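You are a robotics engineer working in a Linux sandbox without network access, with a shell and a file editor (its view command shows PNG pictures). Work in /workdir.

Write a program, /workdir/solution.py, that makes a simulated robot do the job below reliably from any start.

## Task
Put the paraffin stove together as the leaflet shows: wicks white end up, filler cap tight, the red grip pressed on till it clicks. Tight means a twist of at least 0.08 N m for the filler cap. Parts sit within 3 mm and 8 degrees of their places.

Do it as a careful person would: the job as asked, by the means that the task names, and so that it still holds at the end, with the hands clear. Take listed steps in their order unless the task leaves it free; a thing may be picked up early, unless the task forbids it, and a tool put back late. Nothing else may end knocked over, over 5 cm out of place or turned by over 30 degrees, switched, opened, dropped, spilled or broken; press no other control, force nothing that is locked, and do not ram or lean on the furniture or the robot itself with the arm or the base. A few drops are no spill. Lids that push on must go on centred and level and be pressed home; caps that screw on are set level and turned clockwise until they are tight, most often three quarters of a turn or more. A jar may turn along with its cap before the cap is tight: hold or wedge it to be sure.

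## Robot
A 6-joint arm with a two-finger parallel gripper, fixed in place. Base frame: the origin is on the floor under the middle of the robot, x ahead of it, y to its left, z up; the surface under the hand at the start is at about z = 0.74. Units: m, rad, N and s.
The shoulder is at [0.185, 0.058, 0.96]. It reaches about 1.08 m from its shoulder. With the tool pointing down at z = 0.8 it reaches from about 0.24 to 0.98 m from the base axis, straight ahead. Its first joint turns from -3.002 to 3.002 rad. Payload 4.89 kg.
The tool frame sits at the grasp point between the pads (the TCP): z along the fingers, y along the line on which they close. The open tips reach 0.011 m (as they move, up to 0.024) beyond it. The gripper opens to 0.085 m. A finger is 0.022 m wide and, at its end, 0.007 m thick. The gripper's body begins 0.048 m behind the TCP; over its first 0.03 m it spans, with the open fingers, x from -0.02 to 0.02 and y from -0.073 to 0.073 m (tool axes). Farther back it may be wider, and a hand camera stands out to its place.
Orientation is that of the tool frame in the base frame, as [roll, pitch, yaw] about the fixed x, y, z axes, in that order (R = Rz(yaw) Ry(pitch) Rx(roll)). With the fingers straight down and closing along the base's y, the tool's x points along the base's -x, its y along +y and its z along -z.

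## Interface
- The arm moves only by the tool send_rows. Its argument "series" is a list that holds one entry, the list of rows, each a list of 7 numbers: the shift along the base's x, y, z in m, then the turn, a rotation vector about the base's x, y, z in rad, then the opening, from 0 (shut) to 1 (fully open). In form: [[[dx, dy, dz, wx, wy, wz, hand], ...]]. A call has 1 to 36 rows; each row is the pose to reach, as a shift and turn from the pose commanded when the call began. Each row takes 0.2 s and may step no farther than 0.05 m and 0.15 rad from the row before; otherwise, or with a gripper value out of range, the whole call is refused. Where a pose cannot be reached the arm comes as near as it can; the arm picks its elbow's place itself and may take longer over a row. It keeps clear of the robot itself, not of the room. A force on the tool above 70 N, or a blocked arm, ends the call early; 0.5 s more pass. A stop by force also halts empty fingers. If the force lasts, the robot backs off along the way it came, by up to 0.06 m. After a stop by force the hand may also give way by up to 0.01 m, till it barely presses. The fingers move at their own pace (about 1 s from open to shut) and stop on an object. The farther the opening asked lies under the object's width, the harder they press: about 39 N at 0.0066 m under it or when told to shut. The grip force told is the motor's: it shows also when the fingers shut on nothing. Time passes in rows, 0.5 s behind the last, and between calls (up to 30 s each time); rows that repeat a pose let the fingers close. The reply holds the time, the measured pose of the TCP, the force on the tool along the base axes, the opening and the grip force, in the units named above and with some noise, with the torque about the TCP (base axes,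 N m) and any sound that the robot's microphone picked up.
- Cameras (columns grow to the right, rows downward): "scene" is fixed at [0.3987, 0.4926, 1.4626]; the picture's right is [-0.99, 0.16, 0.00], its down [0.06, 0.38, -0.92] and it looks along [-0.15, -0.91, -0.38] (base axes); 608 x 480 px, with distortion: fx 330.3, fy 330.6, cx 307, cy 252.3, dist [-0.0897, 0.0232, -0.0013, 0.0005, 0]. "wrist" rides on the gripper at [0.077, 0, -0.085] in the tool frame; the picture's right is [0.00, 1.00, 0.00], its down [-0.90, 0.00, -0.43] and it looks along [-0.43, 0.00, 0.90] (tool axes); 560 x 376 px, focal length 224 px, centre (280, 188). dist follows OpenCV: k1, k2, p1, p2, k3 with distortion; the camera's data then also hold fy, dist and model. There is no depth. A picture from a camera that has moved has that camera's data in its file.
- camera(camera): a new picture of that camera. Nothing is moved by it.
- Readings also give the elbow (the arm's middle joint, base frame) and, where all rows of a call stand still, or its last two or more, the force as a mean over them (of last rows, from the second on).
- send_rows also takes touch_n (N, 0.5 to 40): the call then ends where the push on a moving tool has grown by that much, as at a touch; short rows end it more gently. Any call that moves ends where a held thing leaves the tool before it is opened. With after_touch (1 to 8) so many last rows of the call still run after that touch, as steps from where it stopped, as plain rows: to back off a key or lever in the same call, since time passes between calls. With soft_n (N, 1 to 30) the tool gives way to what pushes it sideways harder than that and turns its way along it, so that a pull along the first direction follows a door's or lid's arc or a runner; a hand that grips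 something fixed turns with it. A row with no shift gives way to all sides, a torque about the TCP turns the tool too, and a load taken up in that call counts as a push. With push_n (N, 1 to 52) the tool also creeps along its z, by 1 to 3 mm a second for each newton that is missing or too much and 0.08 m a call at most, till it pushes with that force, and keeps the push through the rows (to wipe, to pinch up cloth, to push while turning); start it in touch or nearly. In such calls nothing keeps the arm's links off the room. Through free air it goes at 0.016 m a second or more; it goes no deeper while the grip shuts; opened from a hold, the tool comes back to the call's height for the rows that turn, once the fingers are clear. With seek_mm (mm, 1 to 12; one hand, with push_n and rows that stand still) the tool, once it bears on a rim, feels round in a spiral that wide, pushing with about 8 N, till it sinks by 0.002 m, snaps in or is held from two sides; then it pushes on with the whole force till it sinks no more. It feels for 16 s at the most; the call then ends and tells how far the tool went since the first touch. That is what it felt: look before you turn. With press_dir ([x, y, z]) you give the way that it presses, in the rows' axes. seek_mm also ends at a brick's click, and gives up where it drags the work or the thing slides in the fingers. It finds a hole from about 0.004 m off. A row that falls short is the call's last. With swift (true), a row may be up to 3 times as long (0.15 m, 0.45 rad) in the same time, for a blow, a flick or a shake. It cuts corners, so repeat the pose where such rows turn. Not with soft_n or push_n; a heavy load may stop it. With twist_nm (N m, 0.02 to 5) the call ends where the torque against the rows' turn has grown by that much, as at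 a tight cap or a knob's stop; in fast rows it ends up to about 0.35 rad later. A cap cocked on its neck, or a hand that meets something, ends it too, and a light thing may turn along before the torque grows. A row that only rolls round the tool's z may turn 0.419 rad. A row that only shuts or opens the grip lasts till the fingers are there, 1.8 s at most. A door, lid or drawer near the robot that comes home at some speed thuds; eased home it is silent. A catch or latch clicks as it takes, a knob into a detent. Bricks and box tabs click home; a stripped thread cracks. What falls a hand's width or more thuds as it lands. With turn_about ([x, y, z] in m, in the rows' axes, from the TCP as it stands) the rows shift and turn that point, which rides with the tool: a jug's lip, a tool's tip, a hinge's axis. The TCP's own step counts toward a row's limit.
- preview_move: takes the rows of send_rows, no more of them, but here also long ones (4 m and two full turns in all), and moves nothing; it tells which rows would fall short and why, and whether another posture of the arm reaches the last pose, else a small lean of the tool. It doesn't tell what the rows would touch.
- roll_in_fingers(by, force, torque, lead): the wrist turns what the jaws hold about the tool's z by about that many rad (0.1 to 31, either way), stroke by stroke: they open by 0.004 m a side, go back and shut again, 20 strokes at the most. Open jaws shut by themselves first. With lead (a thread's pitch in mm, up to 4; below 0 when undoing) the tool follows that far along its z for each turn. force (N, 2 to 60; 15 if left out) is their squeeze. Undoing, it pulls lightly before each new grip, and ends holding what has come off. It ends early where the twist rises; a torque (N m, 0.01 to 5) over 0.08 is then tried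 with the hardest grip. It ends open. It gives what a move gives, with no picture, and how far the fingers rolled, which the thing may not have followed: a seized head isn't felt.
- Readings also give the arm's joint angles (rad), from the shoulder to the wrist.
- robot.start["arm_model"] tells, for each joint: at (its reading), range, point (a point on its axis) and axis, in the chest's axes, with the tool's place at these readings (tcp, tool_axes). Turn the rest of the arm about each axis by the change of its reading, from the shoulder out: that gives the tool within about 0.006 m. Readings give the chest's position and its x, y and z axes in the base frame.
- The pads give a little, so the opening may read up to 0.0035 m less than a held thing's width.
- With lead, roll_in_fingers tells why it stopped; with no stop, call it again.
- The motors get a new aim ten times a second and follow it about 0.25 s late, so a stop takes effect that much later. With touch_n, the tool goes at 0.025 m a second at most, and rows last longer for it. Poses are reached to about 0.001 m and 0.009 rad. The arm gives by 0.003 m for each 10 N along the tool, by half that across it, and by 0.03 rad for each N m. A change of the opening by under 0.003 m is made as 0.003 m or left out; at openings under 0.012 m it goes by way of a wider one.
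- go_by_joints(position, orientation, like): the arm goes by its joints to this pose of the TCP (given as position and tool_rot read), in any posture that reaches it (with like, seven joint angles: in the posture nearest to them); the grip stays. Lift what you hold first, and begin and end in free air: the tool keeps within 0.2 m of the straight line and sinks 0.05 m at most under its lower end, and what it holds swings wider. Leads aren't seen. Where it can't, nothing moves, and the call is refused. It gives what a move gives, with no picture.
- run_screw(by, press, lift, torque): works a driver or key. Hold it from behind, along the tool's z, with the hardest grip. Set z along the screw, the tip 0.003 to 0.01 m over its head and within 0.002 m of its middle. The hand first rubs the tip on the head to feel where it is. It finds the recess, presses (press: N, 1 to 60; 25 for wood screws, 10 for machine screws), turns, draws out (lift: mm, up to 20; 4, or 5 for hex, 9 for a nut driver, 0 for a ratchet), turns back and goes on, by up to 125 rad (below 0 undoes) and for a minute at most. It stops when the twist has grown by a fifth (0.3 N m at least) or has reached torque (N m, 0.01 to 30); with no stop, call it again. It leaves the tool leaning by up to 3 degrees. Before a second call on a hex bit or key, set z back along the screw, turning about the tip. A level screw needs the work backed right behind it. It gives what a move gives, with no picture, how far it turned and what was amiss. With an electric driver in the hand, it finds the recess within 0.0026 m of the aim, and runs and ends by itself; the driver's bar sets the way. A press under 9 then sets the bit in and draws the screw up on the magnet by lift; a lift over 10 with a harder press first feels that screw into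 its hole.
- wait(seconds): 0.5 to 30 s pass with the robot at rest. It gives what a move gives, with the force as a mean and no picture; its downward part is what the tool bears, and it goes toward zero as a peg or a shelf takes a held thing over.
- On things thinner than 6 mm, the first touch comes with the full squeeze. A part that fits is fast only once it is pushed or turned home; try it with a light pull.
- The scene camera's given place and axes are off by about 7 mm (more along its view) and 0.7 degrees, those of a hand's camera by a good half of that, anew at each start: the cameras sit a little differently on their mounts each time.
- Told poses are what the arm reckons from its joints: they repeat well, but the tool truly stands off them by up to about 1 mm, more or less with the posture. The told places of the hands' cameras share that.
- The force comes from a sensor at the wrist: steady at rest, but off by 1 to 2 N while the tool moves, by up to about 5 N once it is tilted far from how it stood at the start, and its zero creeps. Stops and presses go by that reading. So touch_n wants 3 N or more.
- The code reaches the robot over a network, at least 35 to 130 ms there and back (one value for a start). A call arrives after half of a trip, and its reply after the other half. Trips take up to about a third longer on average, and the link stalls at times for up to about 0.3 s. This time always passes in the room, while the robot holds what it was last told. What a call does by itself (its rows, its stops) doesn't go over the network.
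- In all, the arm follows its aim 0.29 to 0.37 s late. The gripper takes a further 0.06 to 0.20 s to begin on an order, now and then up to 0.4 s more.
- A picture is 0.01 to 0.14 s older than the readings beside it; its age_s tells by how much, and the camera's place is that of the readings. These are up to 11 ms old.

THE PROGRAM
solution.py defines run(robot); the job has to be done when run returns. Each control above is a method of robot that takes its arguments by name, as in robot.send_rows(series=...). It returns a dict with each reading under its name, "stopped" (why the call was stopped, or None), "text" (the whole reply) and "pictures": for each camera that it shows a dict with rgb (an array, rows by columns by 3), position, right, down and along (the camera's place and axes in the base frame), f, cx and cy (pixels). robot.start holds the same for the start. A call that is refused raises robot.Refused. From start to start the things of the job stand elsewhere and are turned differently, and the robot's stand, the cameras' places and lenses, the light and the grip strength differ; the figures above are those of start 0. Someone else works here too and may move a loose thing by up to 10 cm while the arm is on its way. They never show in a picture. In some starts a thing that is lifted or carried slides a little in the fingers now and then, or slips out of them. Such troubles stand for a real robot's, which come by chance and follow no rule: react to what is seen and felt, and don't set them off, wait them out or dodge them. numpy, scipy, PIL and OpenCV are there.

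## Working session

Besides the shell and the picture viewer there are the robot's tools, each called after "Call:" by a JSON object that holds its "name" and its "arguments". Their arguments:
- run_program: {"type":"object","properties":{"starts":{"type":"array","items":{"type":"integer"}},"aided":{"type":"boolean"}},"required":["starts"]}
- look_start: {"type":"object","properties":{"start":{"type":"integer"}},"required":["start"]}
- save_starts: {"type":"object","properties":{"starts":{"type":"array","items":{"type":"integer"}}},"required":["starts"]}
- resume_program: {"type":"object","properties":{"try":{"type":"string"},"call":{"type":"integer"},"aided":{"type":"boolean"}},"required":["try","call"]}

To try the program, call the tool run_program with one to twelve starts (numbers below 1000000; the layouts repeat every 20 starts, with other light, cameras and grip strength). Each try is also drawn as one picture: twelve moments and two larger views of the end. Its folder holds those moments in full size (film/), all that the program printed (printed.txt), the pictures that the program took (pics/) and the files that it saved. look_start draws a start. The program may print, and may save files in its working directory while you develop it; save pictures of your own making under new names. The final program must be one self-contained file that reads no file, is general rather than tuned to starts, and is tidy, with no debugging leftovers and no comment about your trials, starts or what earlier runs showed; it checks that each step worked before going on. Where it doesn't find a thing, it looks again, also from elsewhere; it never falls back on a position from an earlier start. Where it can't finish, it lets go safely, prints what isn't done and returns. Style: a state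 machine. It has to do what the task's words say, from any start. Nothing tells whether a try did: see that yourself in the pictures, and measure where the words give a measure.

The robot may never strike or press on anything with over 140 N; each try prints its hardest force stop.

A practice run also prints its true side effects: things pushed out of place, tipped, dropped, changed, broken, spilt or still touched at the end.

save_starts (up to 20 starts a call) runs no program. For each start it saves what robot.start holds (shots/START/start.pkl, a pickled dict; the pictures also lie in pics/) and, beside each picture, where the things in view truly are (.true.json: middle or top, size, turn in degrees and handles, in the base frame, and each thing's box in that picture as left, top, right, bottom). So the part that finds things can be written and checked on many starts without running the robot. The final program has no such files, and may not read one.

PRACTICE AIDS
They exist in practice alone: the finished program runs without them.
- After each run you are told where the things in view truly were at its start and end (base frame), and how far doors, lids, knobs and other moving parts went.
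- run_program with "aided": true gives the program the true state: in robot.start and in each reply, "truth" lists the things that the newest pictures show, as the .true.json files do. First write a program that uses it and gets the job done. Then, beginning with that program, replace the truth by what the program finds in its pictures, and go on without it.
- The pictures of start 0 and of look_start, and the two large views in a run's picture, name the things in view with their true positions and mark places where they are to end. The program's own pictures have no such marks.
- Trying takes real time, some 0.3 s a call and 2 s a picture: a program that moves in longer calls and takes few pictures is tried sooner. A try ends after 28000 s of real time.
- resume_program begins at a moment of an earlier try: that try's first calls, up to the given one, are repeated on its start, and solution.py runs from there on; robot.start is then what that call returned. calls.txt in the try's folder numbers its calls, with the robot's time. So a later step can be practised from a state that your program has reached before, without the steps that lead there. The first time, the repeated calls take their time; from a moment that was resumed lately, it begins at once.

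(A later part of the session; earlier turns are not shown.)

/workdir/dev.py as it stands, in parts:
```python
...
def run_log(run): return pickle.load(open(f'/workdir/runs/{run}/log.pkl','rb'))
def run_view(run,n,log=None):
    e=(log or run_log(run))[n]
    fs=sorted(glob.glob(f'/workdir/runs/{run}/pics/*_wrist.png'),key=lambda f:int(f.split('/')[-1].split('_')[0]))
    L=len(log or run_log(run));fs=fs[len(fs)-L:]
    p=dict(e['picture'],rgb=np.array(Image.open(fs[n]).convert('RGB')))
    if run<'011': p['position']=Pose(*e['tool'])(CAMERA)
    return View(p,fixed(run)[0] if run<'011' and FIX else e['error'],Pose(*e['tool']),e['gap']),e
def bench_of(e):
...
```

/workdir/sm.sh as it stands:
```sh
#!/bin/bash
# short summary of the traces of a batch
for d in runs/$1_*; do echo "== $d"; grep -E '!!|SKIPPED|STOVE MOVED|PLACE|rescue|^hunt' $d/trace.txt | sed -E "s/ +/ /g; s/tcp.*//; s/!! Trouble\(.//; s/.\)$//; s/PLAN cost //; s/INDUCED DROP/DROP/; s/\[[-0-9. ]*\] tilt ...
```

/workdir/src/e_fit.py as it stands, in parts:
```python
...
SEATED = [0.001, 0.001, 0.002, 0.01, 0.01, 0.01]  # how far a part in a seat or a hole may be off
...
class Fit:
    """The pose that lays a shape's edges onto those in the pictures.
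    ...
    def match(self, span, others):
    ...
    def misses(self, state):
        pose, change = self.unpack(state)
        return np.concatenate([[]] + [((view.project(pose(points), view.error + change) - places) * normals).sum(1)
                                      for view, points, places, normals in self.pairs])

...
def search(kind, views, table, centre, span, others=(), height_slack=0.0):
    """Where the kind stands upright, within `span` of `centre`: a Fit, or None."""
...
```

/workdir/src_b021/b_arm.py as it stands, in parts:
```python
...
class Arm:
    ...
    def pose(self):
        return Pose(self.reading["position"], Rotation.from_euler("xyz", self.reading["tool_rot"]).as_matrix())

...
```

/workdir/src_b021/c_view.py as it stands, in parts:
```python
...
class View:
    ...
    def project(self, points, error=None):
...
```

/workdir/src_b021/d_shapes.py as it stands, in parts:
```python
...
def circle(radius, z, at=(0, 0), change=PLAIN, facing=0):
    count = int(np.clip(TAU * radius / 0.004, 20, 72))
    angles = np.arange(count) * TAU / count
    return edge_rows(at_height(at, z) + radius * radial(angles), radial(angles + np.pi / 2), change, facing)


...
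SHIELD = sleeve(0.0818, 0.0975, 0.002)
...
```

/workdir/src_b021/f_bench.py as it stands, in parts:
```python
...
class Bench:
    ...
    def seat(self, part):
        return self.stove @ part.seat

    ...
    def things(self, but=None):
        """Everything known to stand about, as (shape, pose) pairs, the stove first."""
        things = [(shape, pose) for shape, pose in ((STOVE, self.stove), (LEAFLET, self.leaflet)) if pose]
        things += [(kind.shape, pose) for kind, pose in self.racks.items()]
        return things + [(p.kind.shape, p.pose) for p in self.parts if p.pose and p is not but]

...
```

Call:
{"name": "run_program", "arguments": {"starts": [116,117,118,119,120,121,122,123], "aided": true}}

```text
start 116: the program ran to its end; ended at 1130 s after 446 calls; force stops 0; side effects: none; picture: runs/024_start116/film.png
truly, at the start (base frame, m): stove wick middle [0.747, -0.146, 0.77], turned -135.0 degrees; stove wick middle [0.726, -0.168, 0.77], turned -135.0 degrees; stove wick middle [0.705, -0.189, 0.77], turned -135.0 degrees; stove wick middle [0.684, -0.21, 0.77], turned -135.0 degrees; stove wick middle [0.723, -0.122, 0.77], turned -135.0 degrees; stove wick middle [0.702, -0.144, 0.77], turned -135.0 degrees; stove wick middle [0.681, -0.165, 0.77], turned -135.0 degrees; stove wick middle [0.66, -0.186, 0.77], turned -135.0 degrees; small pierced sleeve middle [0.454, -0.546, 0.777], turned -133.0 degrees; large pierced sleeve middle [0.316, -0.775, 0.78], turned -136.0 degrees; heat shield middle [0.527, -0.74, 0.789], turned -47.0 degrees; flame spreader middle [0.383, -0.632, 0.753], turned -142.0 degrees; stove post middle [0.851, -0.088, 0.816], turned -135.0 degrees; stove post middle [0.877, -0.113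, 0.816], turned -135.0 degrees; stove post middle [0.902, -0.139, 0.816], turned -135.0 degrees; pot ring middle [0.875, -0.326, 0.75], turned 148.0 degrees
truly, at the end (base frame, m): stove wick middle [0.643, -0.401, 0.824], turned 165.0 degrees; small pierced sleeve middle [0.625, -0.442, 0.867], turned -119.0 degrees; large pierced sleeve middle [0.626, -0.443, 0.87], turned -106.0 degrees; heat shield middle [0.626, -0.443, 0.879], turned -18.0 degrees; flame spreader middle [0.626, -0.442, 0.911], turned -127.0 degrees; stove post middle [0.652, -0.343, 0.871], turned 120.0 degrees; stove post middle [0.526, -0.468, 0.871], turned -27.0 degrees; pot ring middle [0.616, -0.445, 0.945], turned 105.0 degrees; lever grip middle [0.53, -0.346, 0.82], turned 134.0 degrees; stove tank middle [0.61, -0.439, 0.788], turned -135.0 degrees
carry: INDUCED DROP
lift: the post has left the fingers
carry: INDUCED DROP
The stove is put together.

start 117: the program ran to its end; ended at 1418 s after 526 calls; force stops 0; side effects: none; picture: runs/024_start117/film.png
truly, at the start (base frame, m): stove wick middle [0.606, -0.217, 0.77], turned -135.0 degrees; stove wick middle [0.585, -0.238, 0.77], turned -135.0 degrees; stove wick middle [0.564, -0.26, 0.77], turned -135.0 degrees; stove wick middle [0.542, -0.281, 0.77], turned -135.0 degrees; stove wick middle [0.582, -0.193, 0.77], turned -135.0 degrees; stove wick middle [0.561, -0.214, 0.77], turned -135.0 degrees; stove wick middle [0.54, -0.235, 0.77], turned -135.0 degrees; stove wick middle [0.518, -0.257, 0.77], turned -135.0 degrees; small pierced sleeve middle [0.27, -0.587, 0.777], turned -147.0 degrees; large pierced sleeve middle [0.241, -0.929, 0.78], turned -11.0 degrees; heat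 shield middle [0.386, -0.777, 0.789], turned -123.0 degrees; flame spreader middle [0.146, -0.671, 0.753], turned -144.0 degrees; stove post middle [0.71, -0.158, 0.816], turned -135.0 degrees; stove post middle [0.735, -0.184, 0.816], turned -135.0 degrees; stove post middle [0.761, -0.209, 0.816], turned -135.0 degrees; pot ring middle [0.739, -0.39, 0.75], turned 132.0 degrees
truly, at the end (base frame, m): stove wick middle [0.502, -0.472, 0.824], turned 150.0 degrees; small pierced sleeve middle [0.484, -0.513, 0.867], turned -66.0 degrees; large pierced sleeve middle [0.485, -0.513, 0.87], turned -27.0 degrees; heat shield middle [0.484, -0.513, 0.879], turned -108.0 degrees; flame spreader middle [0.485, -0.513, 0.911], turned -107.0 degrees; stove post middle [0.385, -0.539, 0.871], turned 146.0 degrees; stove post middle [0.511, -0.414, 0.871], turned -165.0 degrees; pot ring middle [0.475, -0.517, 0.945], turned 105.0 degrees; filler cap middle [0.449, -0.645, 0.805], turned -162.0 degrees; lever grip middle [0.389, -0.417, 0.82], turned -167.0 degrees; stove tank middle [0.469, -0.51, 0.788], turned -135.0 degrees
carry: INDUCED DROP
carry: stopped in row 5: the held thing left the tool; the commanded pose is now the measured one
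carry: stopped in row 11: the held thing left the tool; the commanded pose is now the measured one
carry: INDUCED DROP
carry: INDUCED DROP
The stove is put together.

start 118: the program ran to its end; ended at 2069 s after 692 calls; force stops 0; side effects: none; picture: runs/024_start118/film.png
truly, at the start (base frame, m): stove wick middle [0.747, -0.217, 0.77], turned -135.0 degrees; stove wick middle [0.726, -0.238, 0.77], turned -135.0 degrees; stove wick middle [0.705, -0.26, 0.77], turned -135.0 degrees; stove wick middle [0.684, -0.281, 0.77], turned -135.0 degrees; stove wick middle [0.723, -0.193, 0.77], turned -135.0 degrees; stove wick middle [0.702, -0.214, 0.77], turned -135.0 degrees; stove wick middle [0.681, -0.235, 0.77], turned -135.0 degrees; stove wick middle [0.66, -0.257, 0.77], turned -135.0 degrees; small pierced sleeve middle [0.498, -0.665, 0.777], turned -32.0 degrees; large pierced sleeve middle [0.218, -0.775, 0.78], turned -165.0 degrees; heat shield middle [0.469, -0.872, 0.789], turned 123.0 degrees; flame spreader middle [0.364, -0.699, 0.753], turned 96.0 degrees; stove post middle [0.851, -0.158, 0.816], turned -135.0 degrees; stove post middle [0.877, -0.184, 0.816], turned -135.0 degrees; stove post middle [0.902, -0.209, 0.816], turned -135.0 degrees; pot ring middle [0.91, -0.424, 0.75], turned 143.0 degrees
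truly, at the end (base frame, m): stove wick middle [0.643, -0.471, 0.824], turned 150.0 degrees; small pierced sleeve middle [0.626, -0.513, 0.867], turned -14.0 degrees; large pierced sleeve middle [0.626, -0.513, 0.87], turned -135.0 degrees; heat shield middle [0.626, -0.513, 0.879], turned -176.0 degrees; flame spreader middle [0.626, -0.514, 0.911], turned 111.0 degrees; stove post middle [0.526, -0.54, 0.871], turned 35.0 degrees; stove post middle [0.652, -0.413, 0.871], turned 116.0 degrees; pot ring middle [0.616, -0.515, 0.945], turned 105.0 degrees; filler cap middle [0.591, -0.645, 0.805], turned -74.0 degrees; lever grip middle [0.53, -0.418, 0.82], turned -7.0 degrees; stove tank middle [0.611, -0.51, 0.788], turned -135.0 degrees
carry: INDUCED DROP
the heat shield is nowhere to be seen
carry: INDUCED DROP
take: the fingers met something on the way to the post
take: the fingers met something on the way to the post
take: the fingers met something on the way to the post
carry: INDUCED DROP
take: the fingers met something on the way to the post
take: the fingers met something on the way to the post
The stove is put together.

start 119: the program ran to its end; ended at 1111 s after 429 calls; force stops 0; side effects: none; picture: runs/024_start119/film.png
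truly, at the start (base frame, m): stove wick middle [0.641, -0.252, 0.77], turned -135.0 degrees; stove wick middle [0.62, -0.274, 0.77], turned -135.0 degrees; stove wick middle [0.599, -0.295, 0.77], turned -135.0 degrees; stove wick middle [0.578, -0.316, 0.77], turned -135.0 degrees; stove wick middle [0.617, -0.228, 0.77], turned -135.0 degrees; stove wick middle [0.596, -0.25, 0.77], turned -135.0 degrees; stove wick middle [0.575, -0.271, 0.77], turned -135.0 degrees; stove wick middle [0.554, -0.292, 0.77], turned -135.0 degrees; small pierced sleeve middle [0.379, -0.686, 0.777], turned -45.0 degrees; large pierced sleeve middle [0.171, -0.813, 0.78], turned 127.0 degrees; heat shield middle [0.407, -0.892, 0.789], turned 132.0 degrees; flame spreader middle [0.273, -0.653, 0.753], turned -153.0 degrees; stove post middle [0.745, -0.194, 0.816], turned -135.0 degrees; stove post middle [0.771, -0.219, 0.816], turned -135.0 degrees; stove post middle [0.796, -0.245, 0.816], turned -135.0 degrees; pot ring middle [0.727, -0.405, 0.75], turned -133.0 degrees
truly, at the end (base frame, m): stove wick middle [0.537, -0.507, 0.824], turned 150.0 degrees; small pierced sleeve middle [0.519, -0.548, 0.867], turned -30.0 degrees; large pierced sleeve middle [0.52, -0.548, 0.87], turned 157.0 degrees; heat shield middle [0.52, -0.548, 0.879], turned 102.0 degrees; flame spreader middle [0.52, -0.548, 0.911], turned -123.0 degrees; stove post middle [0.42, -0.574, 0.871], turned -33.0 degrees; stove post middle [0.546, -0.448, 0.871], turned 115.0 degrees; pot ring middle [0.526, -0.555, 0.945], turned -135.0 degrees; filler cap middle [0.484, -0.68, 0.805], turned -20.0 degrees; lever grip middle [0.424, -0.452, 0.82], turned -31.0 degrees; stove tank middle [0.504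, -0.545, 0.788], turned -135.0 degrees
carry: INDUCED DROP
carry: INDUCED DROP
carry: INDUCED DROP
The stove is put together.

start 120: the program ran to its end; ended at 1341 s after 514 calls; force stops 0; side effects: none; picture: runs/024_start120/film.png
truly, at the start (base frame, m): stove wick middle [0.641, -0.182, 0.77], turned -135.0 degrees; stove wick middle [0.62, -0.203, 0.77], turned -135.0 degrees; stove wick middle [0.599, -0.224, 0.77], turned -135.0 degrees; stove wick middle [0.578, -0.245, 0.77], turned -135.0 degrees; stove wick middle [0.617, -0.158, 0.77], turned -135.0 degrees; stove wick middle [0.596, -0.179, 0.77], turned -135.0 degrees; stove wick middle [0.575, -0.2, 0.77], turned -135.0 degrees; stove wick middle [0.554, -0.221, 0.77], turned -135.0 degrees; small pierced sleeve middle [0.319, -0.607, 0.777], turned -149.0 degrees; large pierced sleeve middle [0.229, -0.849, 0.78], turned -41.0 degrees; heat shield middle [0.425, -0.765, 0.789], turned -137.0 degrees; flame spreader middle [0.149, -0.75, 0.753], turned 137.0 degrees; stove post middle [0.745, -0.123, 0.816], turned -135.0 degrees; stove post middle [0.771, -0.149, 0.816], turned -135.0 degrees; stove post middle [0.796, -0.174, 0.816], turned -135.0 degrees; pot ring middle [0.762, -0.353, 0.75], turned -124.0 degrees
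truly, at the end (base frame, m): stove wick middle [0.537, -0.436, 0.824], turned 150.0 degrees; stove wick middle [0.561, -0.495, 0.824], turned 150.0 degrees; small pierced sleeve middle [0.519, -0.478, 0.867], turned -134.0 degrees; large pierced sleeve middle [0.52, -0.478, 0.87], turned -12.0 degrees; heat shield middle [0.52, -0.478, 0.879], turned -107.0 degrees; flame spreader middle [0.519, -0.478, 0.911], turned -178.0 degrees; stove post middle [0.546, -0.378, 0.871], turned -110.0 degrees; stove post middle [0.42, -0.504, 0.871], turned -4.0 degrees; stove post middle [0.592, -0.551, 0.871], turned -176.0 degrees; pot ring middle [0.51, -0.481, 0.945], turned 105.0 degrees; filler cap middle [0.484, -0.61, 0.805], turned 72.0 degrees; lever grip middle [0.424, -0.382, 0.82], turned -101.0 degrees; stove tank middle [0.504, -0.474, 0.788], turned -135.0 degrees
carry: INDUCED DROP
carry: stopped in row 4: the held thing left the tool; the commanded pose is now the measured one
carry: INDUCED DROP
carry: INDUCED DROP
The stove is put together.

start 121: the program ran to its end; ended at 1238 s after 471 calls; force stops 0; side effects: none; picture: runs/024_start121/film.png
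truly, at the start (base frame, m): stove wick middle [0.606, -0.217, 0.77], turned -135.0 degrees; stove wick middle [0.585, -0.238, 0.77], turned -135.0 degrees; stove wick middle [0.564, -0.26, 0.77], turned -135.0 degrees; stove wick middle [0.542, -0.281, 0.77], turned -135.0 degrees; stove wick middle [0.582, -0.193, 0.77], turned -135.0 degrees; stove wick middle [0.561, -0.214, 0.77], turned -135.0 degrees; stove wick middle [0.54, -0.235, 0.77], turned -135.0 degrees; stove wick middle [0.518, -0.257, 0.77], turned -135.0 degrees; small pierced sleeve middle [0.306, -0.639, 0.777], turned -137.0 degrees; large pierced sleeve middle [0.235, -0.88, 0.78], turned 33.0 degrees; heat shield middle [0.387, -0.769, 0.789], turned -140.0 degrees; flame spreader middle [0.181, -0.713, 0.753], turned 12.0 degrees; stove post middle [0.71, -0.158, 0.816], turned -135.0 degrees; stove post middle [0.735, -0.184, 0.816], turned -135.0 degrees; stove post middle [0.761, -0.209, 0.816], turned -135.0 degrees; pot ring middle [0.68, -0.346, 0.75], turned 138.0 degrees
truly, at the end (base frame, m): stove wick middle [0.502, -0.472, 0.824], turned 132.0 degrees; small pierced sleeve middle [0.484, -0.513, 0.867], turned -107.0 degrees; large pierced sleeve middle [0.484, -0.513, 0.87], turned 63.0 degrees; heat shield middle [0.484, -0.513, 0.879], turned -126.0 degrees; flame spreader middle [0.484, -0.514, 0.911], turned 42.0 degrees; stove post middle [0.385, -0.539, 0.871], turned -26.0 degrees; stove post middle [0.511, -0.413, 0.871], turned 124.0 degrees; pot ring middle [0.474, -0.516, 0.945], turned 105.0 degrees; filler cap middle [0.449, -0.645, 0.805], turned 17.0 degrees; lever grip middle [0.389, -0.417, 0.82], turned 27.0 degrees; stove tank middle [0.469, -0.51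, 0.788], turned -135.0 degrees
the filler cap is not where it was
the filler cap is not where it was
carry: INDUCED DROP
carry: INDUCED DROP
carry: INDUCED DROP
The stove is put together.

start 122: the program ran to its end; ended at 1220 s after 451 calls; force stops 0; side effects: none; picture: runs/024_start122/film.png
truly, at the start (base frame, m): stove wick middle [0.677, -0.147, 0.77], turned -135.0 degrees; stove wick middle [0.655, -0.168, 0.77], turned -135.0 degrees; stove wick middle [0.634, -0.189, 0.77], turned -135.0 degrees; stove wick middle [0.613, -0.21, 0.77], turned -135.0 degrees; stove wick middle [0.653, -0.122, 0.77], turned -135.0 degrees; stove wick middle [0.631, -0.144, 0.77], turned -135.0 degrees; stove wick middle [0.61, -0.165, 0.77], turned -135.0 degrees; stove wick middle [0.589, -0.186, 0.77], turned -135.0 degrees; small pierced sleeve middle [0.34, -0.528, 0.777], turned -132.0 degrees; large pierced sleeve middle [0.182, -0.78, 0.78], turned 96.0 degrees; heat shield middle [0.46, -0.743, 0.789], turned -132.0 degrees; flame spreader middle [0.314, -0.656, 0.753], turned 123.0 degrees; stove post middle [0.781, -0.088, 0.816], turned -135.0 degrees; stove post middle [0.806, -0.113, 0.816], turned -135.0 degrees; stove post middle [0.832, -0.139, 0.816], turned -135.0 degrees; pot ring middle [0.811, -0.344, 0.75], turned -130.0 degrees
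truly, at the end (base frame, m): stove wick middle [0.572, -0.401, 0.824], turned 150.0 degrees; stove wick middle [0.597, -0.46, 0.824], turned 150.0 degrees; small pierced sleeve middle [0.555, -0.443, 0.867], turned -118.0 degrees; large pierced sleeve middle [0.555, -0.443, 0.87], turned 140.0 degrees; heat shield middle [0.556, -0.442, 0.879], turned -131.0 degrees; flame spreader middle [0.555, -0.443, 0.911], turned 153.0 degrees; stove post middle [0.456, -0.468, 0.871], turned -120.0 degrees; stove post middle [0.582, -0.343, 0.871], turned -114.0 degrees; stove post middle [0.628, -0.515, 0.871], turned 161.0 degrees; pot ring middle [0.562, -0.45, 0.945], turned -135.0 degrees; filler cap middle [0.519, -0.574, 0.805], turned -52.0 degrees; lever grip middle [0.46, -0.347, 0.82], turned -96.0 degrees; stove tank middle [0.54, -0.439, 0.788], turned -135.0 degrees
carry: INDUCED DROP
carry: INDUCED DROP
carry: INDUCED DROP
carry: stopped in row 5: the held thing left the tool; the commanded pose is now the measured one
The stove is put together.

start 123: the program ran to its end; ended at 1249 s after 470 calls; force stops 0; side effects: none; picture: runs/024_start123/film.png
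truly, at the start (base frame, m): stove wick middle [0.747, -0.076, 0.77], turned -135.0 degrees; stove wick middle [0.726, -0.097, 0.77], turned -135.0 degrees; stove wick middle [0.705, -0.118, 0.77], turned -135.0 degrees; stove wick middle [0.684, -0.139, 0.77], turned -135.0 degrees; stove wick middle [0.723, -0.052, 0.77], turned -135.0 degrees; stove wick middle [0.702, -0.073, 0.77], turned -135.0 degrees; stove wick middle [0.681, -0.094, 0.77], turned -135.0 degrees; stove wick middle [0.66, -0.115, 0.77], turned -135.0 degrees; small pierced sleeve middle [0.411, -0.475, 0.777], turned -126.0 degrees; large pierced sleeve middle [0.29, -0.73, 0.78], turned -100.0 degrees; heat shield middle [0.484, -0.611, 0.789], turned 47.0 degrees; flame spreader middle [0.289, -0.503, 0.753], turned 46.0 degrees; stove post middle [0.851, -0.017, 0.816], turned -135.0 degrees; stove post middle [0.877, -0.042, 0.816], turned -135.0 degrees; stove post middle [0.902, -0.068, 0.816], turned -135.0 degrees; pot ring middle [0.874, -0.233, 0.75], turned -142.0 degrees
truly, at the end (base frame, m): stove wick middle [0.643, -0.33, 0.824], turned 165.0 degrees; small pierced sleeve middle [0.625, -0.371, 0.867], turned -96.0 degrees; large pierced sleeve middle [0.626, -0.372, 0.87], turned -55.0 degrees; heat shield middle [0.626, -0.372, 0.879], turned 63.0 degrees; flame spreader middle [0.625, -0.372, 0.911], turned 75.0 degrees; stove post middle [0.652, -0.272, 0.871], turned 135.0 degrees; stove post middle [0.526, -0.398, 0.871], turned -35.0 degrees; pot ring middle [0.632, -0.379, 0.945], turned -135.0 degrees; filler cap middle [0.59, -0.504, 0.805], turned -24.0 degrees; lever grip middle [0.53, -0.276, 0.82], turned -146.0 degrees; stove tank middle [0.61, -0.368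, 0.788], turned -135.0 degrees
carry: INDUCED DROP
carry: INDUCED DROP
carry: INDUCED DROP
The stove is put together.
```

```bash
cd /workdir && ./sm.sh 024; grep -n -A70 '^aim heat shield' runs/024_start118/trace.txt | grep -v '^[0-9]*-      t' | cut -c1-260 | head -60
```

```text
== runs/024_start116
DROP|hunt wick#6|7.3 rescue direct slant 24 lean 60 |the post has left the fingers|hunt post#14|DROP|hunt post#15|7.1 rescue direct slant 29 lean 60 |
== runs/024_start117
DROP|hunt wick#4|1.2 rescue direct slant 19 lean 0 |REALSLIP|hunt small sleeve#10|3.3 rescue direct slant 50 lean 40 |REALSLIP|hunt flame spreader#11|DROP|hunt post#14|2x 27.7 rescue aside slant 31 lean 120 |PLACE t 90 slant 30|4.2 rescue direct slant 29 lean 60 |DROP|hunt post#16|3.4 rescue direct slant 28 lean 50 |
== runs/024_start118
DROP|hunt wick#5|5x hunt heat shield#13|SKIPPED|DROP|2x hunt post#15|3x the fingers met something on the way to the post|DROP|hunt post#16|20.9 rescue aside slant 1 lean 90 |the fingers met something on the way to the post|24.0 rescue aside slant 31 lean 120 |the fingers met something on the way to the post|28.8 rescue aside slant 1 lean 90 |PLACE t 90 slant 0|4.0 rescue direct slant 29 lean 60 |
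== runs/024_start119
DROP|hunt wick#7|DROP|hunt post#15|DROP|hunt post#16|9.6 rescue direct slant 29 lean 60 |
== runs/024_start120
DROP|hunt wick#3|REALSLIP|hunt heat shield#13|DROP|hunt post#15|4.9 rescue direct slant 29 lean 60 |DROP|2x hunt post#16|4.8 rescue direct slant 39 lean 50 |
== runs/024_start121
DROP|hunt wick#8|4.9 rescue direct slant 50 lean 40 |DROP|hunt post#15|DROP|hunt post#16|2x 18.9 rescue aside slant 1 lean 90 |PLACE t 90 slant 0|4.5 rescue direct slant 39 lean 50 |
== runs/024_start122
DROP|hunt wick#3|DROP|hunt post#14|DROP|hunt post#15|4.8 rescue direct slant 39 lean 50 |REALSLIP|hunt pot ring#17|
== runs/024_start123
DROP|hunt wick#7|19.4 rescue aside slant 10 lean 80 |5.1 rescue direct slant 40 lean 50 |PLACE t 0 slant 0|5.1 rescue direct slant 40 lean 50 |DROP|hunt post#14|6.0 rescue direct slant 28 lean 60 |DROP|hunt post#16|
602:aim heat shield#13
603-     TRUE-held (true [-1.0 -0.1 -1.0] t1)
604-   pic 68
605-     held sup 0.80 123 moved [0.1 -1.1 0.3] tilt 0.013 (true [-0.3 0.2 -0.7] t1)
606-     fit STOVE sup 0.80 172 [0.3 -0.1 0.0 0.0 0.0 0.5] 
610-     TRUE-held (true [-0.4 0.2 0.2] t1)
611-   pic 69
612-     held sup 0.66 93 moved [-0.3 -0.4 0.6] tilt 0.018 (true [-0.4 0.4 0.8] t1)
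613-     fit STOVE sup 0.72 154 [0.2 -0.4 0.0 0.0 0.0 0.8] 
617-   above seat 11.9 off [0.4 -0.0] tilt 0.017
618-insert heat shield#13
620-   above seat -0.9 off [0.3 -0.6] tilt 0.013
621-release heat shield#13
624-check heat shield#13
625-   pic 70
626-     fit SHIELD sup 0.54 144 [0.8 -0.3 -0.8 -2.0 1.0 0.0] 
627-     colour 0.74
628-inspect heat shield#13
630-   pic 71
632-   pic 72
634-   pic 73
636-   pic 74
638-   pic 75
639-     fit ASSEMBLY sup 0.58 3375 [0.3 -0.2 0.0 0.0 0.0 1.2] 
640-     fit ASSEMBLY sup 0.58 3377 [0.4 -0.3 0.0 0.0 0.0 0.0] 
641-     fit ASSEMBLY sup 0.58 3379 [0.4 -0.3 0.0 0.0 0.0 2.6] 
642-     fit ASSEMBLY sup 0.58 3379 [0.0 0.0 0.0 0.0 0.0 -7.4] 
643-     fit SHIELD sup 0.56 624 [0.7 -0.6 -1.0 -3.0 4.1 0.0] 
644-     colour 0.67
645-     FALLEN s0.57 m19 c0.66 t0 [626.8 -513.1 878.1] (true [0.2 0.1 0.9] t0)
646-inspect heat shield#13
647-hunt heat shield#13
650-   pic 76
652-   pic 77
654-   pic 78
656-   pic 79
659-   pic 80
660-     fit ASSEMBLY sup 0.58 3854 [0.2 -0.3 0.0 0.0 0.0 1.6] 
661-     fit ASSEMBLY sup 0.57 3851 [0.3 -0.4 0.0 0.0 0.0 0.0] 
662-     fit ASSEMBLY sup 0.58 3851 [0.3 -0.3 0.0 0.0 0.0 3.7] 
663-     fit ASSEMBLY sup 0.57 3851 [0.1 0.1 0.0 0.0 0.0 -6.3] 
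664-     FALLEN s0.59 m123 c0.68 t0 [627.1 -513.5 877.6] (true [-0.1 0.5 1.4] t0)
665-inspect heat shield#13
667-   pic 81
669-   pic 82
671-   pic 83
```

```bash
cd /workdir && grep -n "camera sup" runs/024_*/trace.txt; cat > t62.py <<'EOF'
exec(open('/workdir/dev.py').read())
run='024_start118';L=run_log(run);ims=[]
for n in (70,71,72,73):
    v,e=run_view(run,n,L);b=bench_of(e);p=b.parts[13];S=b.seat(p);others=b.things(p)
    f=Fit(SHIELD,S,[v],SEATED,others);print(n,f.support,f.count,f.clarity.mean(),v.grain,v.picture['f'],v.picture.get('dist'))
    im=cv2.resize(v.picture['rgb'][...,::-1],None,fx=2,fy=2,interpolation=cv2.INTER_CUBIC)
    _,pts,pl,no=f.pairs[0];px=v.project(f.pose(pts));m=f.misses(f.state)
    for q,c,mm in zip(px,f.clarity,m):
        col=(0,255,0) if c>.5 and abs(mm)<.9 else (0,0,255) if c>.5 else (0,255,255)
        cv2.circle(im,tuple(np.round(((q+.5)*2-.5)*4).astype(int).tolist()),6,col,-1,cv2.LINE_AA,2)
    c=(px.min(0)+px.max(0));ims.append(cv2.getRectSubPix(im,(560,560),(float(round(c[0])),float(round(c[1])))))
cv2.imwrite('v/a.png',np.vstack([np.hstack(ims[:2]),np.hstack(ims[2:])]))
EOF
python3 t62.py; sed -n '1,150p' src/d_shapes.py
```

```text
runs/024_start116/trace.txt:28:     camera sup 0.88 [-4.5 -1.2 -1.4 -4.0 8.3 -5.3]
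runs/024_start117/trace.txt:28:     camera sup 0.85 [4.2 -1.7 -8.1 3.5 3.8 -1.3]
runs/024_start118/trace.txt:28:     camera sup 0.78 [0.6 1.3 2.1 0.1 0.5 -5.3]
runs/024_start119/trace.txt:28:     camera sup 0.91 [3.6 -0.8 -2.6 6.3 2.1 7.5]
runs/024_start120/trace.txt:28:     camera sup 0.88 [1.0 -0.5 -0.8 3.6 -3.7 5.3]
runs/024_start121/trace.txt:28:     camera sup 0.89 [2.6 -2.6 3.6 -0.8 7.5 -5.1]
runs/024_start122/trace.txt:28:     camera sup 0.91 [3.4 0.2 0.4 4.9 -0.5 -3.9]
runs/024_start123/trace.txt:28:     camera sup 0.89 [2.9 1.1 -0.1 2.9 6.2 1.5]
70 0.6134969325153374 163 0.7791411042944786 2.4612732529640198 224.2 None
71 0.6311436524053775 197 0.7986563427607074 2.600523591041565 224.2 None
72 0.675 80 0.875 2.415558338165283 224.2 None
73 0.6256983240223464 179 0.8547486033519553 2.4811567068099976 224.2 None


# ---------------------------------------------------------------- shapes

PLAIN = (0, 0, 0)
FROM_BRASS = (-0.6, -0.15, 0.75)
FROM_RED = (-0.6, 0.55, 0.55)
FROM_WHITE = (0.7, 0, -0.7)
FROM_GLINT = (-0.75, -0.6, -0.25)
FROM_STEEL = (-1.7, 1.35, 1.1)
TO_GREEN = (-0.8, 0.5, -0.3)
FROM_DARK = (0.58, 0.58, 0.58)
TO_DARK = (-0.58, -0.58, -0.58)
TO_BRASS = (0.85, 0.4, -0.3)


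def hoop(radius, *heights, count=6):
    return np.vstack([radius * radial((np.arange(count) + k / 2) * TAU / count) + UP * z
                      for k, z in enumerate(heights)])


def drum(radius, foot, top, bore=-1.0, at=(0, 0)):
    """An upright cylinder or tube."""
    return [at[0], at[1], radius, bore, foot, top]


def edge_rows(points, tangents, change, facing):
    """Edge points as rows: place, tangent, the way that has to face the eye, change of colour outward."""
    return np.hstack([points, tangents, facing * np.cross(tangents, UP), np.tile(change, (len(points), 1))])


def circle(radius, z, at=(0, 0), change=PLAIN, facing=0):
    count = int(np.clip(TAU * radius / 0.004, 20, 72))
    angles = np.arange(count) * TAU / count
    return edge_rows(at_height(at, z) + radius * radial(angles), radial(angles + np.pi / 2), change, facing)


def border(corners, change=PLAIN, facing=0, step=0.004):
    """Edge points along a run of straight lines, which goes anticlockwise round its inside."""
    rows = []
    for a, b in zip(np.array(corners[:-1], float), np.array(corners[1:], float)):
        count = int(np.ceil(np.linalg.norm(b - a) / step))
        along = (np.arange(count)[:, None] + 0.5) / count
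        rows.append(edge_rows(a + (b - a) * along, np.tile(unit(b - a), (count, 1)), change, facing))
    return np.vstack(rows)


def disc(radius, foot, top, at=(0, 0), change=PLAIN):
    """The silhouette of a flat disc; with foot and top exchanged, that of a hole."""
    return np.vstack([circle(radius, foot, at, change, 1), circle(radius, top, at, change, -1)])


def block(x0, x1, y, foot, top, change=PLAIN):
    """The silhouette of a low block."""
    corners = [(x1, y), (x0, y), (x0, -y), (x1, -y), (x1, y)]
    return np.vstack([border([(*c, z) for c in corners], change, facing) for z, facing in ((foot, 1), (top, -1))])


def spun(edges, angle):
    """Edge points turned about the upright axis."""
    return np.hstack([edges[:, k:k + 3] @ yawed(angle).T for k in (0, 3, 6)] + [edges[:, 9:]])


class Shape:
    """A thing in its own frame, whose origin is the middle of its foot.

    `walls` are drums whose sides show as edges; `bulk` are further drums that only take up room.
    """

    def __init__(self, edges, walls=(), bulk=(), flank=PLAIN):
        self.edges, self.flank = np.vstack(edges), flank
        self.walls = np.array(walls, float).reshape(-1, 6)
        self.drums = np.vstack([self.walls, np.array(bulk, float).reshape(-1, 6)])
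        self.height = self.drums[:, 5].max()
        self.radius = (np.hypot(self.drums[:, 0], self.drums[:, 1]) + self.drums[:, 2]).max()
        self.middle = UP * self.height / 2
        radius, bore, foot, top = self.drums[:, 2:].T
        volumes = (radius ** 2 - np.maximum(bore, 0) ** 2) * (top - foot)
        self.flip = Pose(UP * np.average(foot + top, weights=volumes), turn([np.pi, 0, 0]))
        self.cloud = np.vstack([hoop(radius, z, count=int(4 + radius / 0.004)) + [x, y, 0]
                                for x, y, radius, _, foot, top in self.drums
                                for z in np.linspace(foot, top, 2 + int((top - foot) / max(radius, 0.012) * 1.5))])

    def outline(self, eye):
        """The edge points in sight from `eye`, with the silhouettes of the walls."""
        if eye[2] > self.height:
            rows = [self.edges[((eye - self.edges[:, :3]) * self.edges[:, 6:9]).sum(1) >= 0]]
        else:
            rows = [self.edges * (np.arange(12) < 6)]
        for x, y, radius, _, foot, top in self.walls:
            toward = eye - [x, y, 0]
            if flat(toward) > 1.3 * radius:
                for side in (-1, 1):
                    rim = [x, y, 0] + radius * radial(bearing(toward) + side * np.arccos(radius / flat(toward)))
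                    rows.append(border([at_height(rim, z) for z in (foot, top)[::side]], self.flank,
                                       step=max(0.003, (top - foot) / 9.5)))
        rows = np.vstack(rows)
        return rows[~self.hides(eye, rows[:, :3])]

    def hides(self, eye, points, margin=-0.0004):
        radius, bore, foot, top = self.drums[:, 2:].T
        ray, start = (eye - points)[:, None], points[:, None, :2] - self.drums[:, :2]
        rise = np.where(abs(ray[..., 2]) < 1e-6, 1e-6, ray[..., 2])
        first, last = np.sort([np.clip((z - points[:, 2:]) / rise, 0, 1) for z in (foot - margin, top + margin)], 0)
        closest = np.clip(-(ray[..., :2] * start).sum(2) / ((ray[..., :2] ** 2).sum(2) + 1e-12), first, last)
        near, *ends = (np.linalg.norm(start + t[..., None] * ray[..., :2], axis=2) for t in (closest, first, last))
        return ((last > first) & (near < radius + margin) & (np.maximum(*ends) > bore - margin)).any(1)

    def distance(self, points):
        """How far each point is from the bulk."""
        radius, bore, foot, top = self.drums[:, 2:].T
        out, z = np.linalg.norm(points[:, None, :2] - self.drums[:, :2], axis=2), points[:, 2:]
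        across, along = np.maximum(out - radius, bore - out), np.maximum(foot - z, z - top)
        outside = np.hypot(np.maximum(across, 0), np.maximum(along, 0))
        return (outside + np.minimum(np.maximum(across, along), 0)).min(1)


def sleeve(radius, height, wall):
    return Shape([circle(radius, height), circle(radius - wall, height), circle(radius, 0), circle(radius - wall, 0)],
                 [drum(radius, 0, height, radius - wall)])


THIRDS = np.arange(3) * TAU / 3
TUBES = 0.045 * radial((np.arange(8) + 0.5) * TAU / 8)
SOCKETS = 0.103 * radial(THIRDS + np.pi)
NECK = 0.137 * radial(TAU / 3)
PIN = np.array([0.135, 0, 0])
PLATE, BOSS, SOCKET_TOP, NECK_TOP, PIN_TOP, LEVER_TOP = 0.09, 0.096, 0.076, 0.0675, 0.081, 0.0675

STOVE = Shape(
    [circle(0.0862, PLATE, change=TO_GREEN), circle(0.0275, BOSS), circle(0.0095, 0.067, NECK, TO_BRASS),
     circle(0.0557, BOSS, change=TO_DARK), circle(0.0531, BOSS, change=FROM_DARK),
     circle(0.0766, BOSS, change=TO_DARK), circle(0.0741, BOSS, change=FROM_DARK),
     *[circle(0.0085, PLATE, at, FROM_BRASS) for at in TUBES],
     *[circle(0.006, SOCKET_TOP, at, FROM_DARK) for at in SOCKETS],
     *[circle(0.01, SOCKET_TOP, at) for at in SOCKETS],
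     border([(0.095, -0.0067, LEVER_TOP), (0.142, -0.0067, LEVER_TOP), (0.142, 0.0067, LEVER_TOP),
             (0.095, 0.0067, LEVER_TOP)], TO_DARK)],
    bulk=[drum(0.1175, 0, 0.055), drum(0.0862, 0.055, PLATE), drum(0.0275, PLATE, BOSS),
          drum(0.0557, PLATE, BOSS, 0.0531), drum(0.0766, PLATE, BOSS, 0.0741),
          drum(0.016, 0, 0.055, at=NECK), drum(0.012, 0.055, 0.065, at=NECK),
          drum(0.003, LEVER_TOP, PIN_TOP, at=PIN),
          *[drum(0.007, LEVER_TOP - 0.003, LEVER_TOP, at=PIN * share) for share in (0.7, 0.85, 1)],
          *[drum(0.01, 0.045, SOCKET_TOP, at=at) for at in SOCKETS]])
CAP_BORE = circle(0.013, 0)
CAP = Shape([circle(0.0163, 0, change=FROM_BRASS, facing=1), circle(0.0166, 0.0159, change=FROM_BRASS, facing=-1),
             circle(0.0166, 0.0159, change=FROM_GLINT, facing=1), CAP_BORE],
            [drum(0.0163, 0, 0.014)], [drum(0.015, 0, 0.016)])
GRIP = Shape([circle(0.0106, 0, change=FROM_RED, facing=1), circle(0.0109, 0.0205, change=FROM_RED, facing=-1),
              circle(0.0109, 0.0205, facing=1), circle(0.008, 0.024, facing=1), circle(0.0033, 0)],
```

View /workdir/v/a.png

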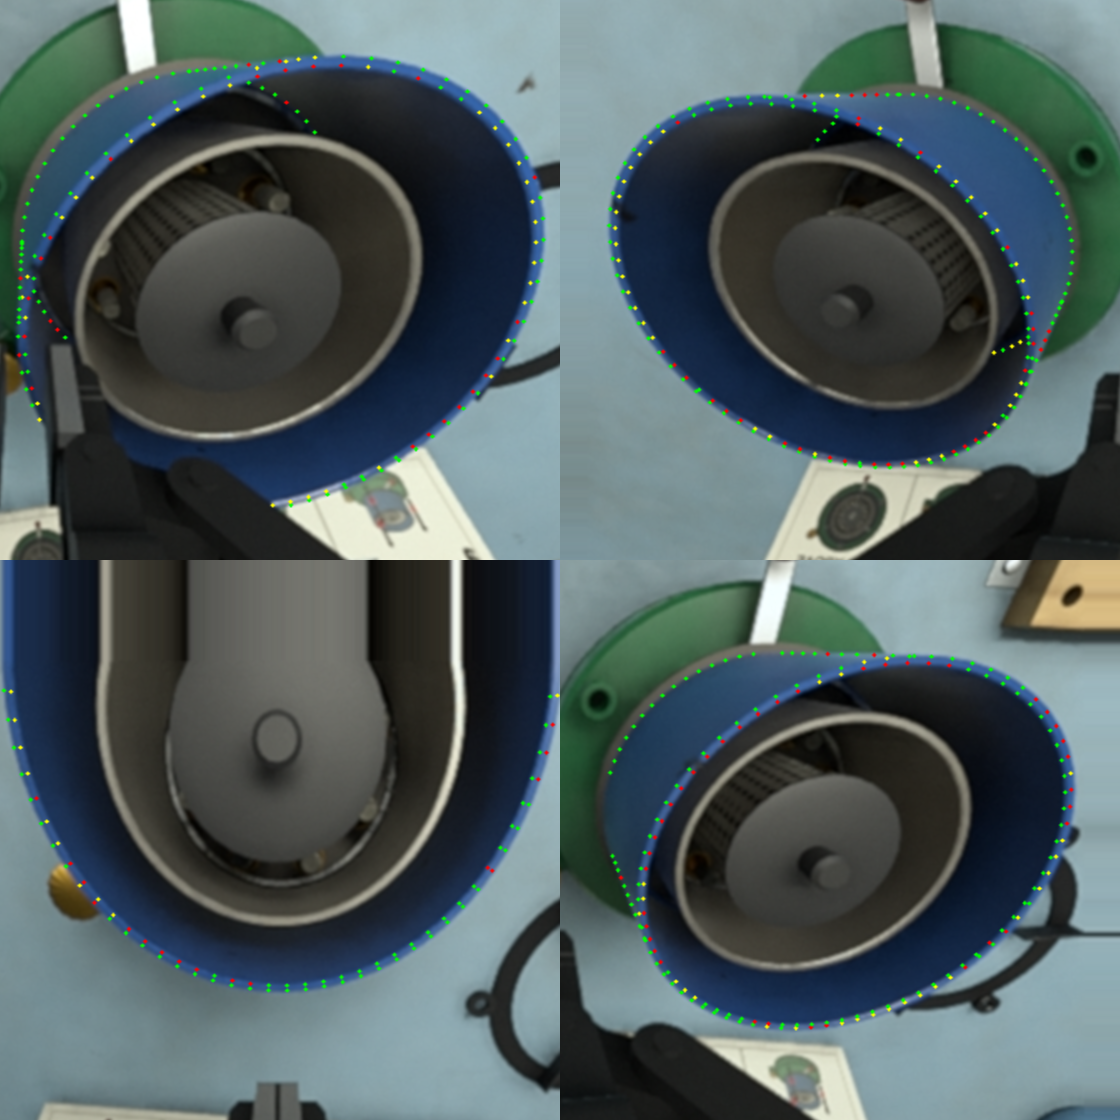

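```bash
cd /workdir && cat > t63.py <<'EOF'
import glob,re,numpy as np,collections
rows=[]
for f in sorted(glob.glob('runs/0[12]*/trace.txt')):
    if f[5:8]<'012': continue
    L=open(f).read().splitlines();cam=[float(l.split()[2]) for l in L if 'camera sup' in l]
    if not cam: continue
    D=collections.defaultdict(list);st=''
    for l in L:
        if l[:1].isalpha(): st=l.split()[0]
        m=re.match(r' +fit (\w+) sup ([\d.]+)',l)
        if m and st in('check','approach') and m[1] not in('ASSEMBLY','STOVE'): D[st[0]+m[1]].append(float(m[2]))
        if m and st=='look_over' and m[1]=='ASSEMBLY': D['ASM'].append(float(m[2]))
    rows.append((cam[0],f[5:17],D))
K=['cCAP','cGRIP','cWICK','cSMALL_SLEEVE','cSPREADER','cLARGE_SLEEVE','cSHIELD','cPOST','cRING','aCAP','aGRIP','aWICK','aSMALL_SLEEVE','aSPREADER','aLARGE_SLEEVE','aSHIELD','aPOST','aRING','ASM']
print(' '*17,' '.join('%4s'%k[:4] for k in K))
rows.sort(key=lambda r:r[0])
for c,n,D in rows[:12]+rows[-3:]: print('%.2f %-12s'%(c,n),' '.join('%.2f'%np.median(D[k]) if D[k] else '  - ' for k in K))
for q in (0,5,50): print('%-17s'%('pct %d'%q),' '.join('%.2f'%np.percentile([np.median(D[k]) for _,_,D in rows if D[k]] or [0],q) for k in K))
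print(len(rows),np.percentile([r[0] for r in rows],[0,10,50,90]))
EOF
python3 t63.py; python3 - <<'EOF'
import glob,re
# close looks in aided runs: the best fit, right or wrong
T=[];F=[]
for f in sorted(glob.glob('/workdir/runs/0[12]*/trace.txt')):
    if f[14:17]<'013': continue
    st=''
    for l in open(f):
        if l[:1].isalpha(): st=l.strip()
        if 'FALLEN s' in l and st.startswith('inspect'):
            a=l.split(' ; ')[0];m=re.search(r's([\d.]+) m(\d+) c([\d.]+) t(\d+) \[.*?\] ?(\(true \[(.*?)\])?',a)
            e=sum(float(x)**2 for x in m[6].split())**.5 if m[6] else None
            if float(m[1])<.68 and int(m[2])>=4: print(f[14:26],st[8:],m[1],'m'+m[2],'c'+m[3],'t'+m[4],'err',e and round(e))
EOF
```

```text
                  cCAP cGRI cWIC cSMA cSPR cLAR cSHI cPOS cRIN aCAP aGRI aWIC aSMA aSPR aLAR aSHI aPOS aRIN  ASM
0.70 013_start56/   -  0.80 0.93 0.91 0.74 0.79 0.70 0.68 0.57 0.89   -  0.92 0.81 0.84 0.78 0.72 0.69 0.82   - 
0.75 014_start71/ 0.85 0.60 0.80 0.87 0.65 0.82 0.60 0.51 0.73 0.72 0.85 0.91 0.77 0.83 0.79 0.71 0.62 0.78   - 
0.77 015_start86/ 0.89   -  0.73 0.90 0.72 0.82 0.59 0.53 0.78 0.83 0.93 0.91 0.83 0.81 0.83 0.44 0.73 0.98   - 
0.78 012_start52/ 0.85 0.68 0.95 0.89 0.78 0.89 0.65 0.63 0.77 0.79 0.85 0.88 0.79 0.84 0.86 0.73 0.74 0.92   - 
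0.78 024_start118 0.90 0.58 0.79 0.90 0.75 0.78 0.54 0.56 0.77 0.78 0.85 0.88 0.76 0.83 0.80 0.78 0.60 0.97 0.57
0.80 012_start55/ 0.89 0.79 0.87 0.90 0.71 0.83 0.64 0.59 0.75 0.76 0.93 0.86 0.79 0.90 0.76 0.71 0.69 0.95   - 
0.81 013_start66/   -  0.73 0.82 0.89 0.73 0.84 0.65 0.61 0.65 0.77 0.92 0.94 0.74 0.89 0.81 0.55 0.70 0.94   - 
0.82 014_start77/ 0.86 0.76 0.88 0.93 0.70 0.83 0.66 0.63 0.74 0.83 0.95 0.88 0.81 0.86 0.72 0.74 0.65 0.83   - 
0.82 015_start82/ 0.75 0.67 0.85   -  0.69 0.87 0.59 0.57 0.64 0.83 0.57 0.91 0.77 0.83 0.72 0.73 0.66 0.95   - 
0.82 015_start90/ 0.81 0.73 0.93 0.81 0.77 0.88 0.65 0.71 0.75 0.77 0.95 0.88 0.84 0.89 0.87 0.69 0.68 0.82   - 
0.83 012_start53/ 0.93 0.76 0.93 0.98   -  0.89 0.73 0.60 0.77 0.87 0.92 0.90 0.76 0.91 0.80 0.69 0.72 0.97   - 
0.83 013_start59/ 0.89 0.58 0.82 0.96 0.65 0.78 0.59 0.56 0.81 0.74 0.81 0.94 0.74 0.85 0.80 0.75 0.65 0.96   - 
0.91 015_start89/ 0.93 0.82 0.96   -  0.75 0.90 0.83 0.73 0.74 0.46 0.97 0.91 0.88 0.84 0.89 0.78 0.76 0.83   - 
0.91 024_start119 0.96 0.76 0.92 0.96 0.77 0.87 0.77 0.63 0.80 0.91 0.93 0.94 0.92 0.90 0.85 0.83 0.76 0.88 0.67
0.91 024_start122 0.93 0.75 0.93 0.94 0.76 0.89 0.69 0.66 0.83 0.94 0.95 0.95 0.91 0.88 0.89 0.79 0.74 0.77 0.67
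pct 0             0.75 0.58 0.73 0.65 0.28 0.78 0.54 0.45 0.57 0.22 0.45 0.84 0.51 0.79 0.53 0.44 0.58 0.73 0.57
pct 5             0.81 0.58 0.80 0.79 0.65 0.80 0.59 0.54 0.65 0.56 0.82 0.88 0.74 0.83 0.73 0.69 0.62 0.74 0.60
pct 50            0.89 0.76 0.93 0.93 0.76 0.88 0.71 0.63 0.76 0.88 0.93 0.91 0.83 0.87 0.85 0.77 0.70 0.86 0.67
49 [0.7   0.796 0.87  0.91 ]
013_start56/ post#15 0.62 m21 c1.00 t0 err 1
013_start56/ post#16 0.61 m4 c0.99 t92 err 4
013_start57/ red grip#1 0.60 m5 c0.66 t176 err None
013_start58/ post#16 0.63 m5 c0.93 t100 err 208
013_start58/ post#16 0.61 m4 c0.80 t105 err 242
013_start58/ post#16 0.58 m16 c0.92 t89 err 203
013_start58/ post#16 0.65 m4 c0.80 t104 err 254
013_start58/ post#16 0.57 m7 c0.87 t89 err 243
013_start58/ pot ring#17 0.66 m122 c0.96 t172 err 21
013_start64/ post#16 0.67 m11 c0.92 t89 err 1
013_start66/ post#14 0.67 m15 c1.00 t89 err 2
013_start66/ post#14 0.65 m5 c0.96 t89 err 2
013_start66/ post#14 0.66 m6 c0.95 t89 err 3
013_start66/ post#14 0.67 m10 c0.93 t89 err 2
013_start66/ post#14 0.67 m6 c0.91 t89 err 2
013_start66/ post#14 0.66 m9 c0.91 t89 err 2
013_start66/ post#14 0.64 m8 c0.89 t89 err 2
013_start66/ post#14 0.66 m11 c0.90 t89 err 2
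013_start66/ post#14 0.63 m15 c0.91 t89 err 2
013_start66/ post#14 0.64 m11 c0.92 t89 err 2
013_start66/ post#14 0.65 m6 c0.86 t89 err 2
013_start66/ post#14 0.62 m6 c0.90 t89 err 2
013_start67/ wick#5 0.63 m4 c0.83 t140 err 17
013_start67/ post#16 0.59 m8 c0.73 t90 err 206
013_start67/ post#16 0.57 m6 c0.72 t87 err 206
013_start67/ post#16 0.59 m8 c0.71 t88 err 202
014_start71/ post#15 0.67 m64 c1.00 t0 err None
014_start71/ post#16 0.63 m32 c1.00 t0 err None
015_start81/ filler cap#0 0.66 m43 c1.00 t0 err None
015_start83/ pot ring#17 0.66 m80 c0.80 t56 err 11
015_start90/ heat shield#13 0.66 m34 c0.48 t9 err 1
015_start91/ pot ring#17 0.59 m24 c0.61 t115 err 21
018_start86/ heat shield#13 0.57 m10 c0.63 t176 err 2
018_start86/ heat shield#13 0.59 m15 c0.68 t175 err 2
018_start86/ heat shield#13 0.57 m9 c0.73 t4 err 1
018_start86/ heat shield#13 0.58 m16 c0.70 t176 err 2
024_start118 heat shield#13 0.57 m19 c0.66 t0 err 1
024_start118 heat shield#13 0.57 m19 c0.66 t0 err 1
024_start118 heat shield#13 0.56 m8 c0.67 t180 err 2
024_start118 heat shield#13 0.57 m19 c0.67 t0 err 1
024_start118 heat shield#13 0.59 m14 c0.68 t0 err 1
024_start118 post#15 0.64 m22 c1.00 t0 err 1
024_start120 post#16 0.64 m9 c0.77 t90 err 7
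024_start121 post#14 0.67 m29 c1.00 t1 err 2
```

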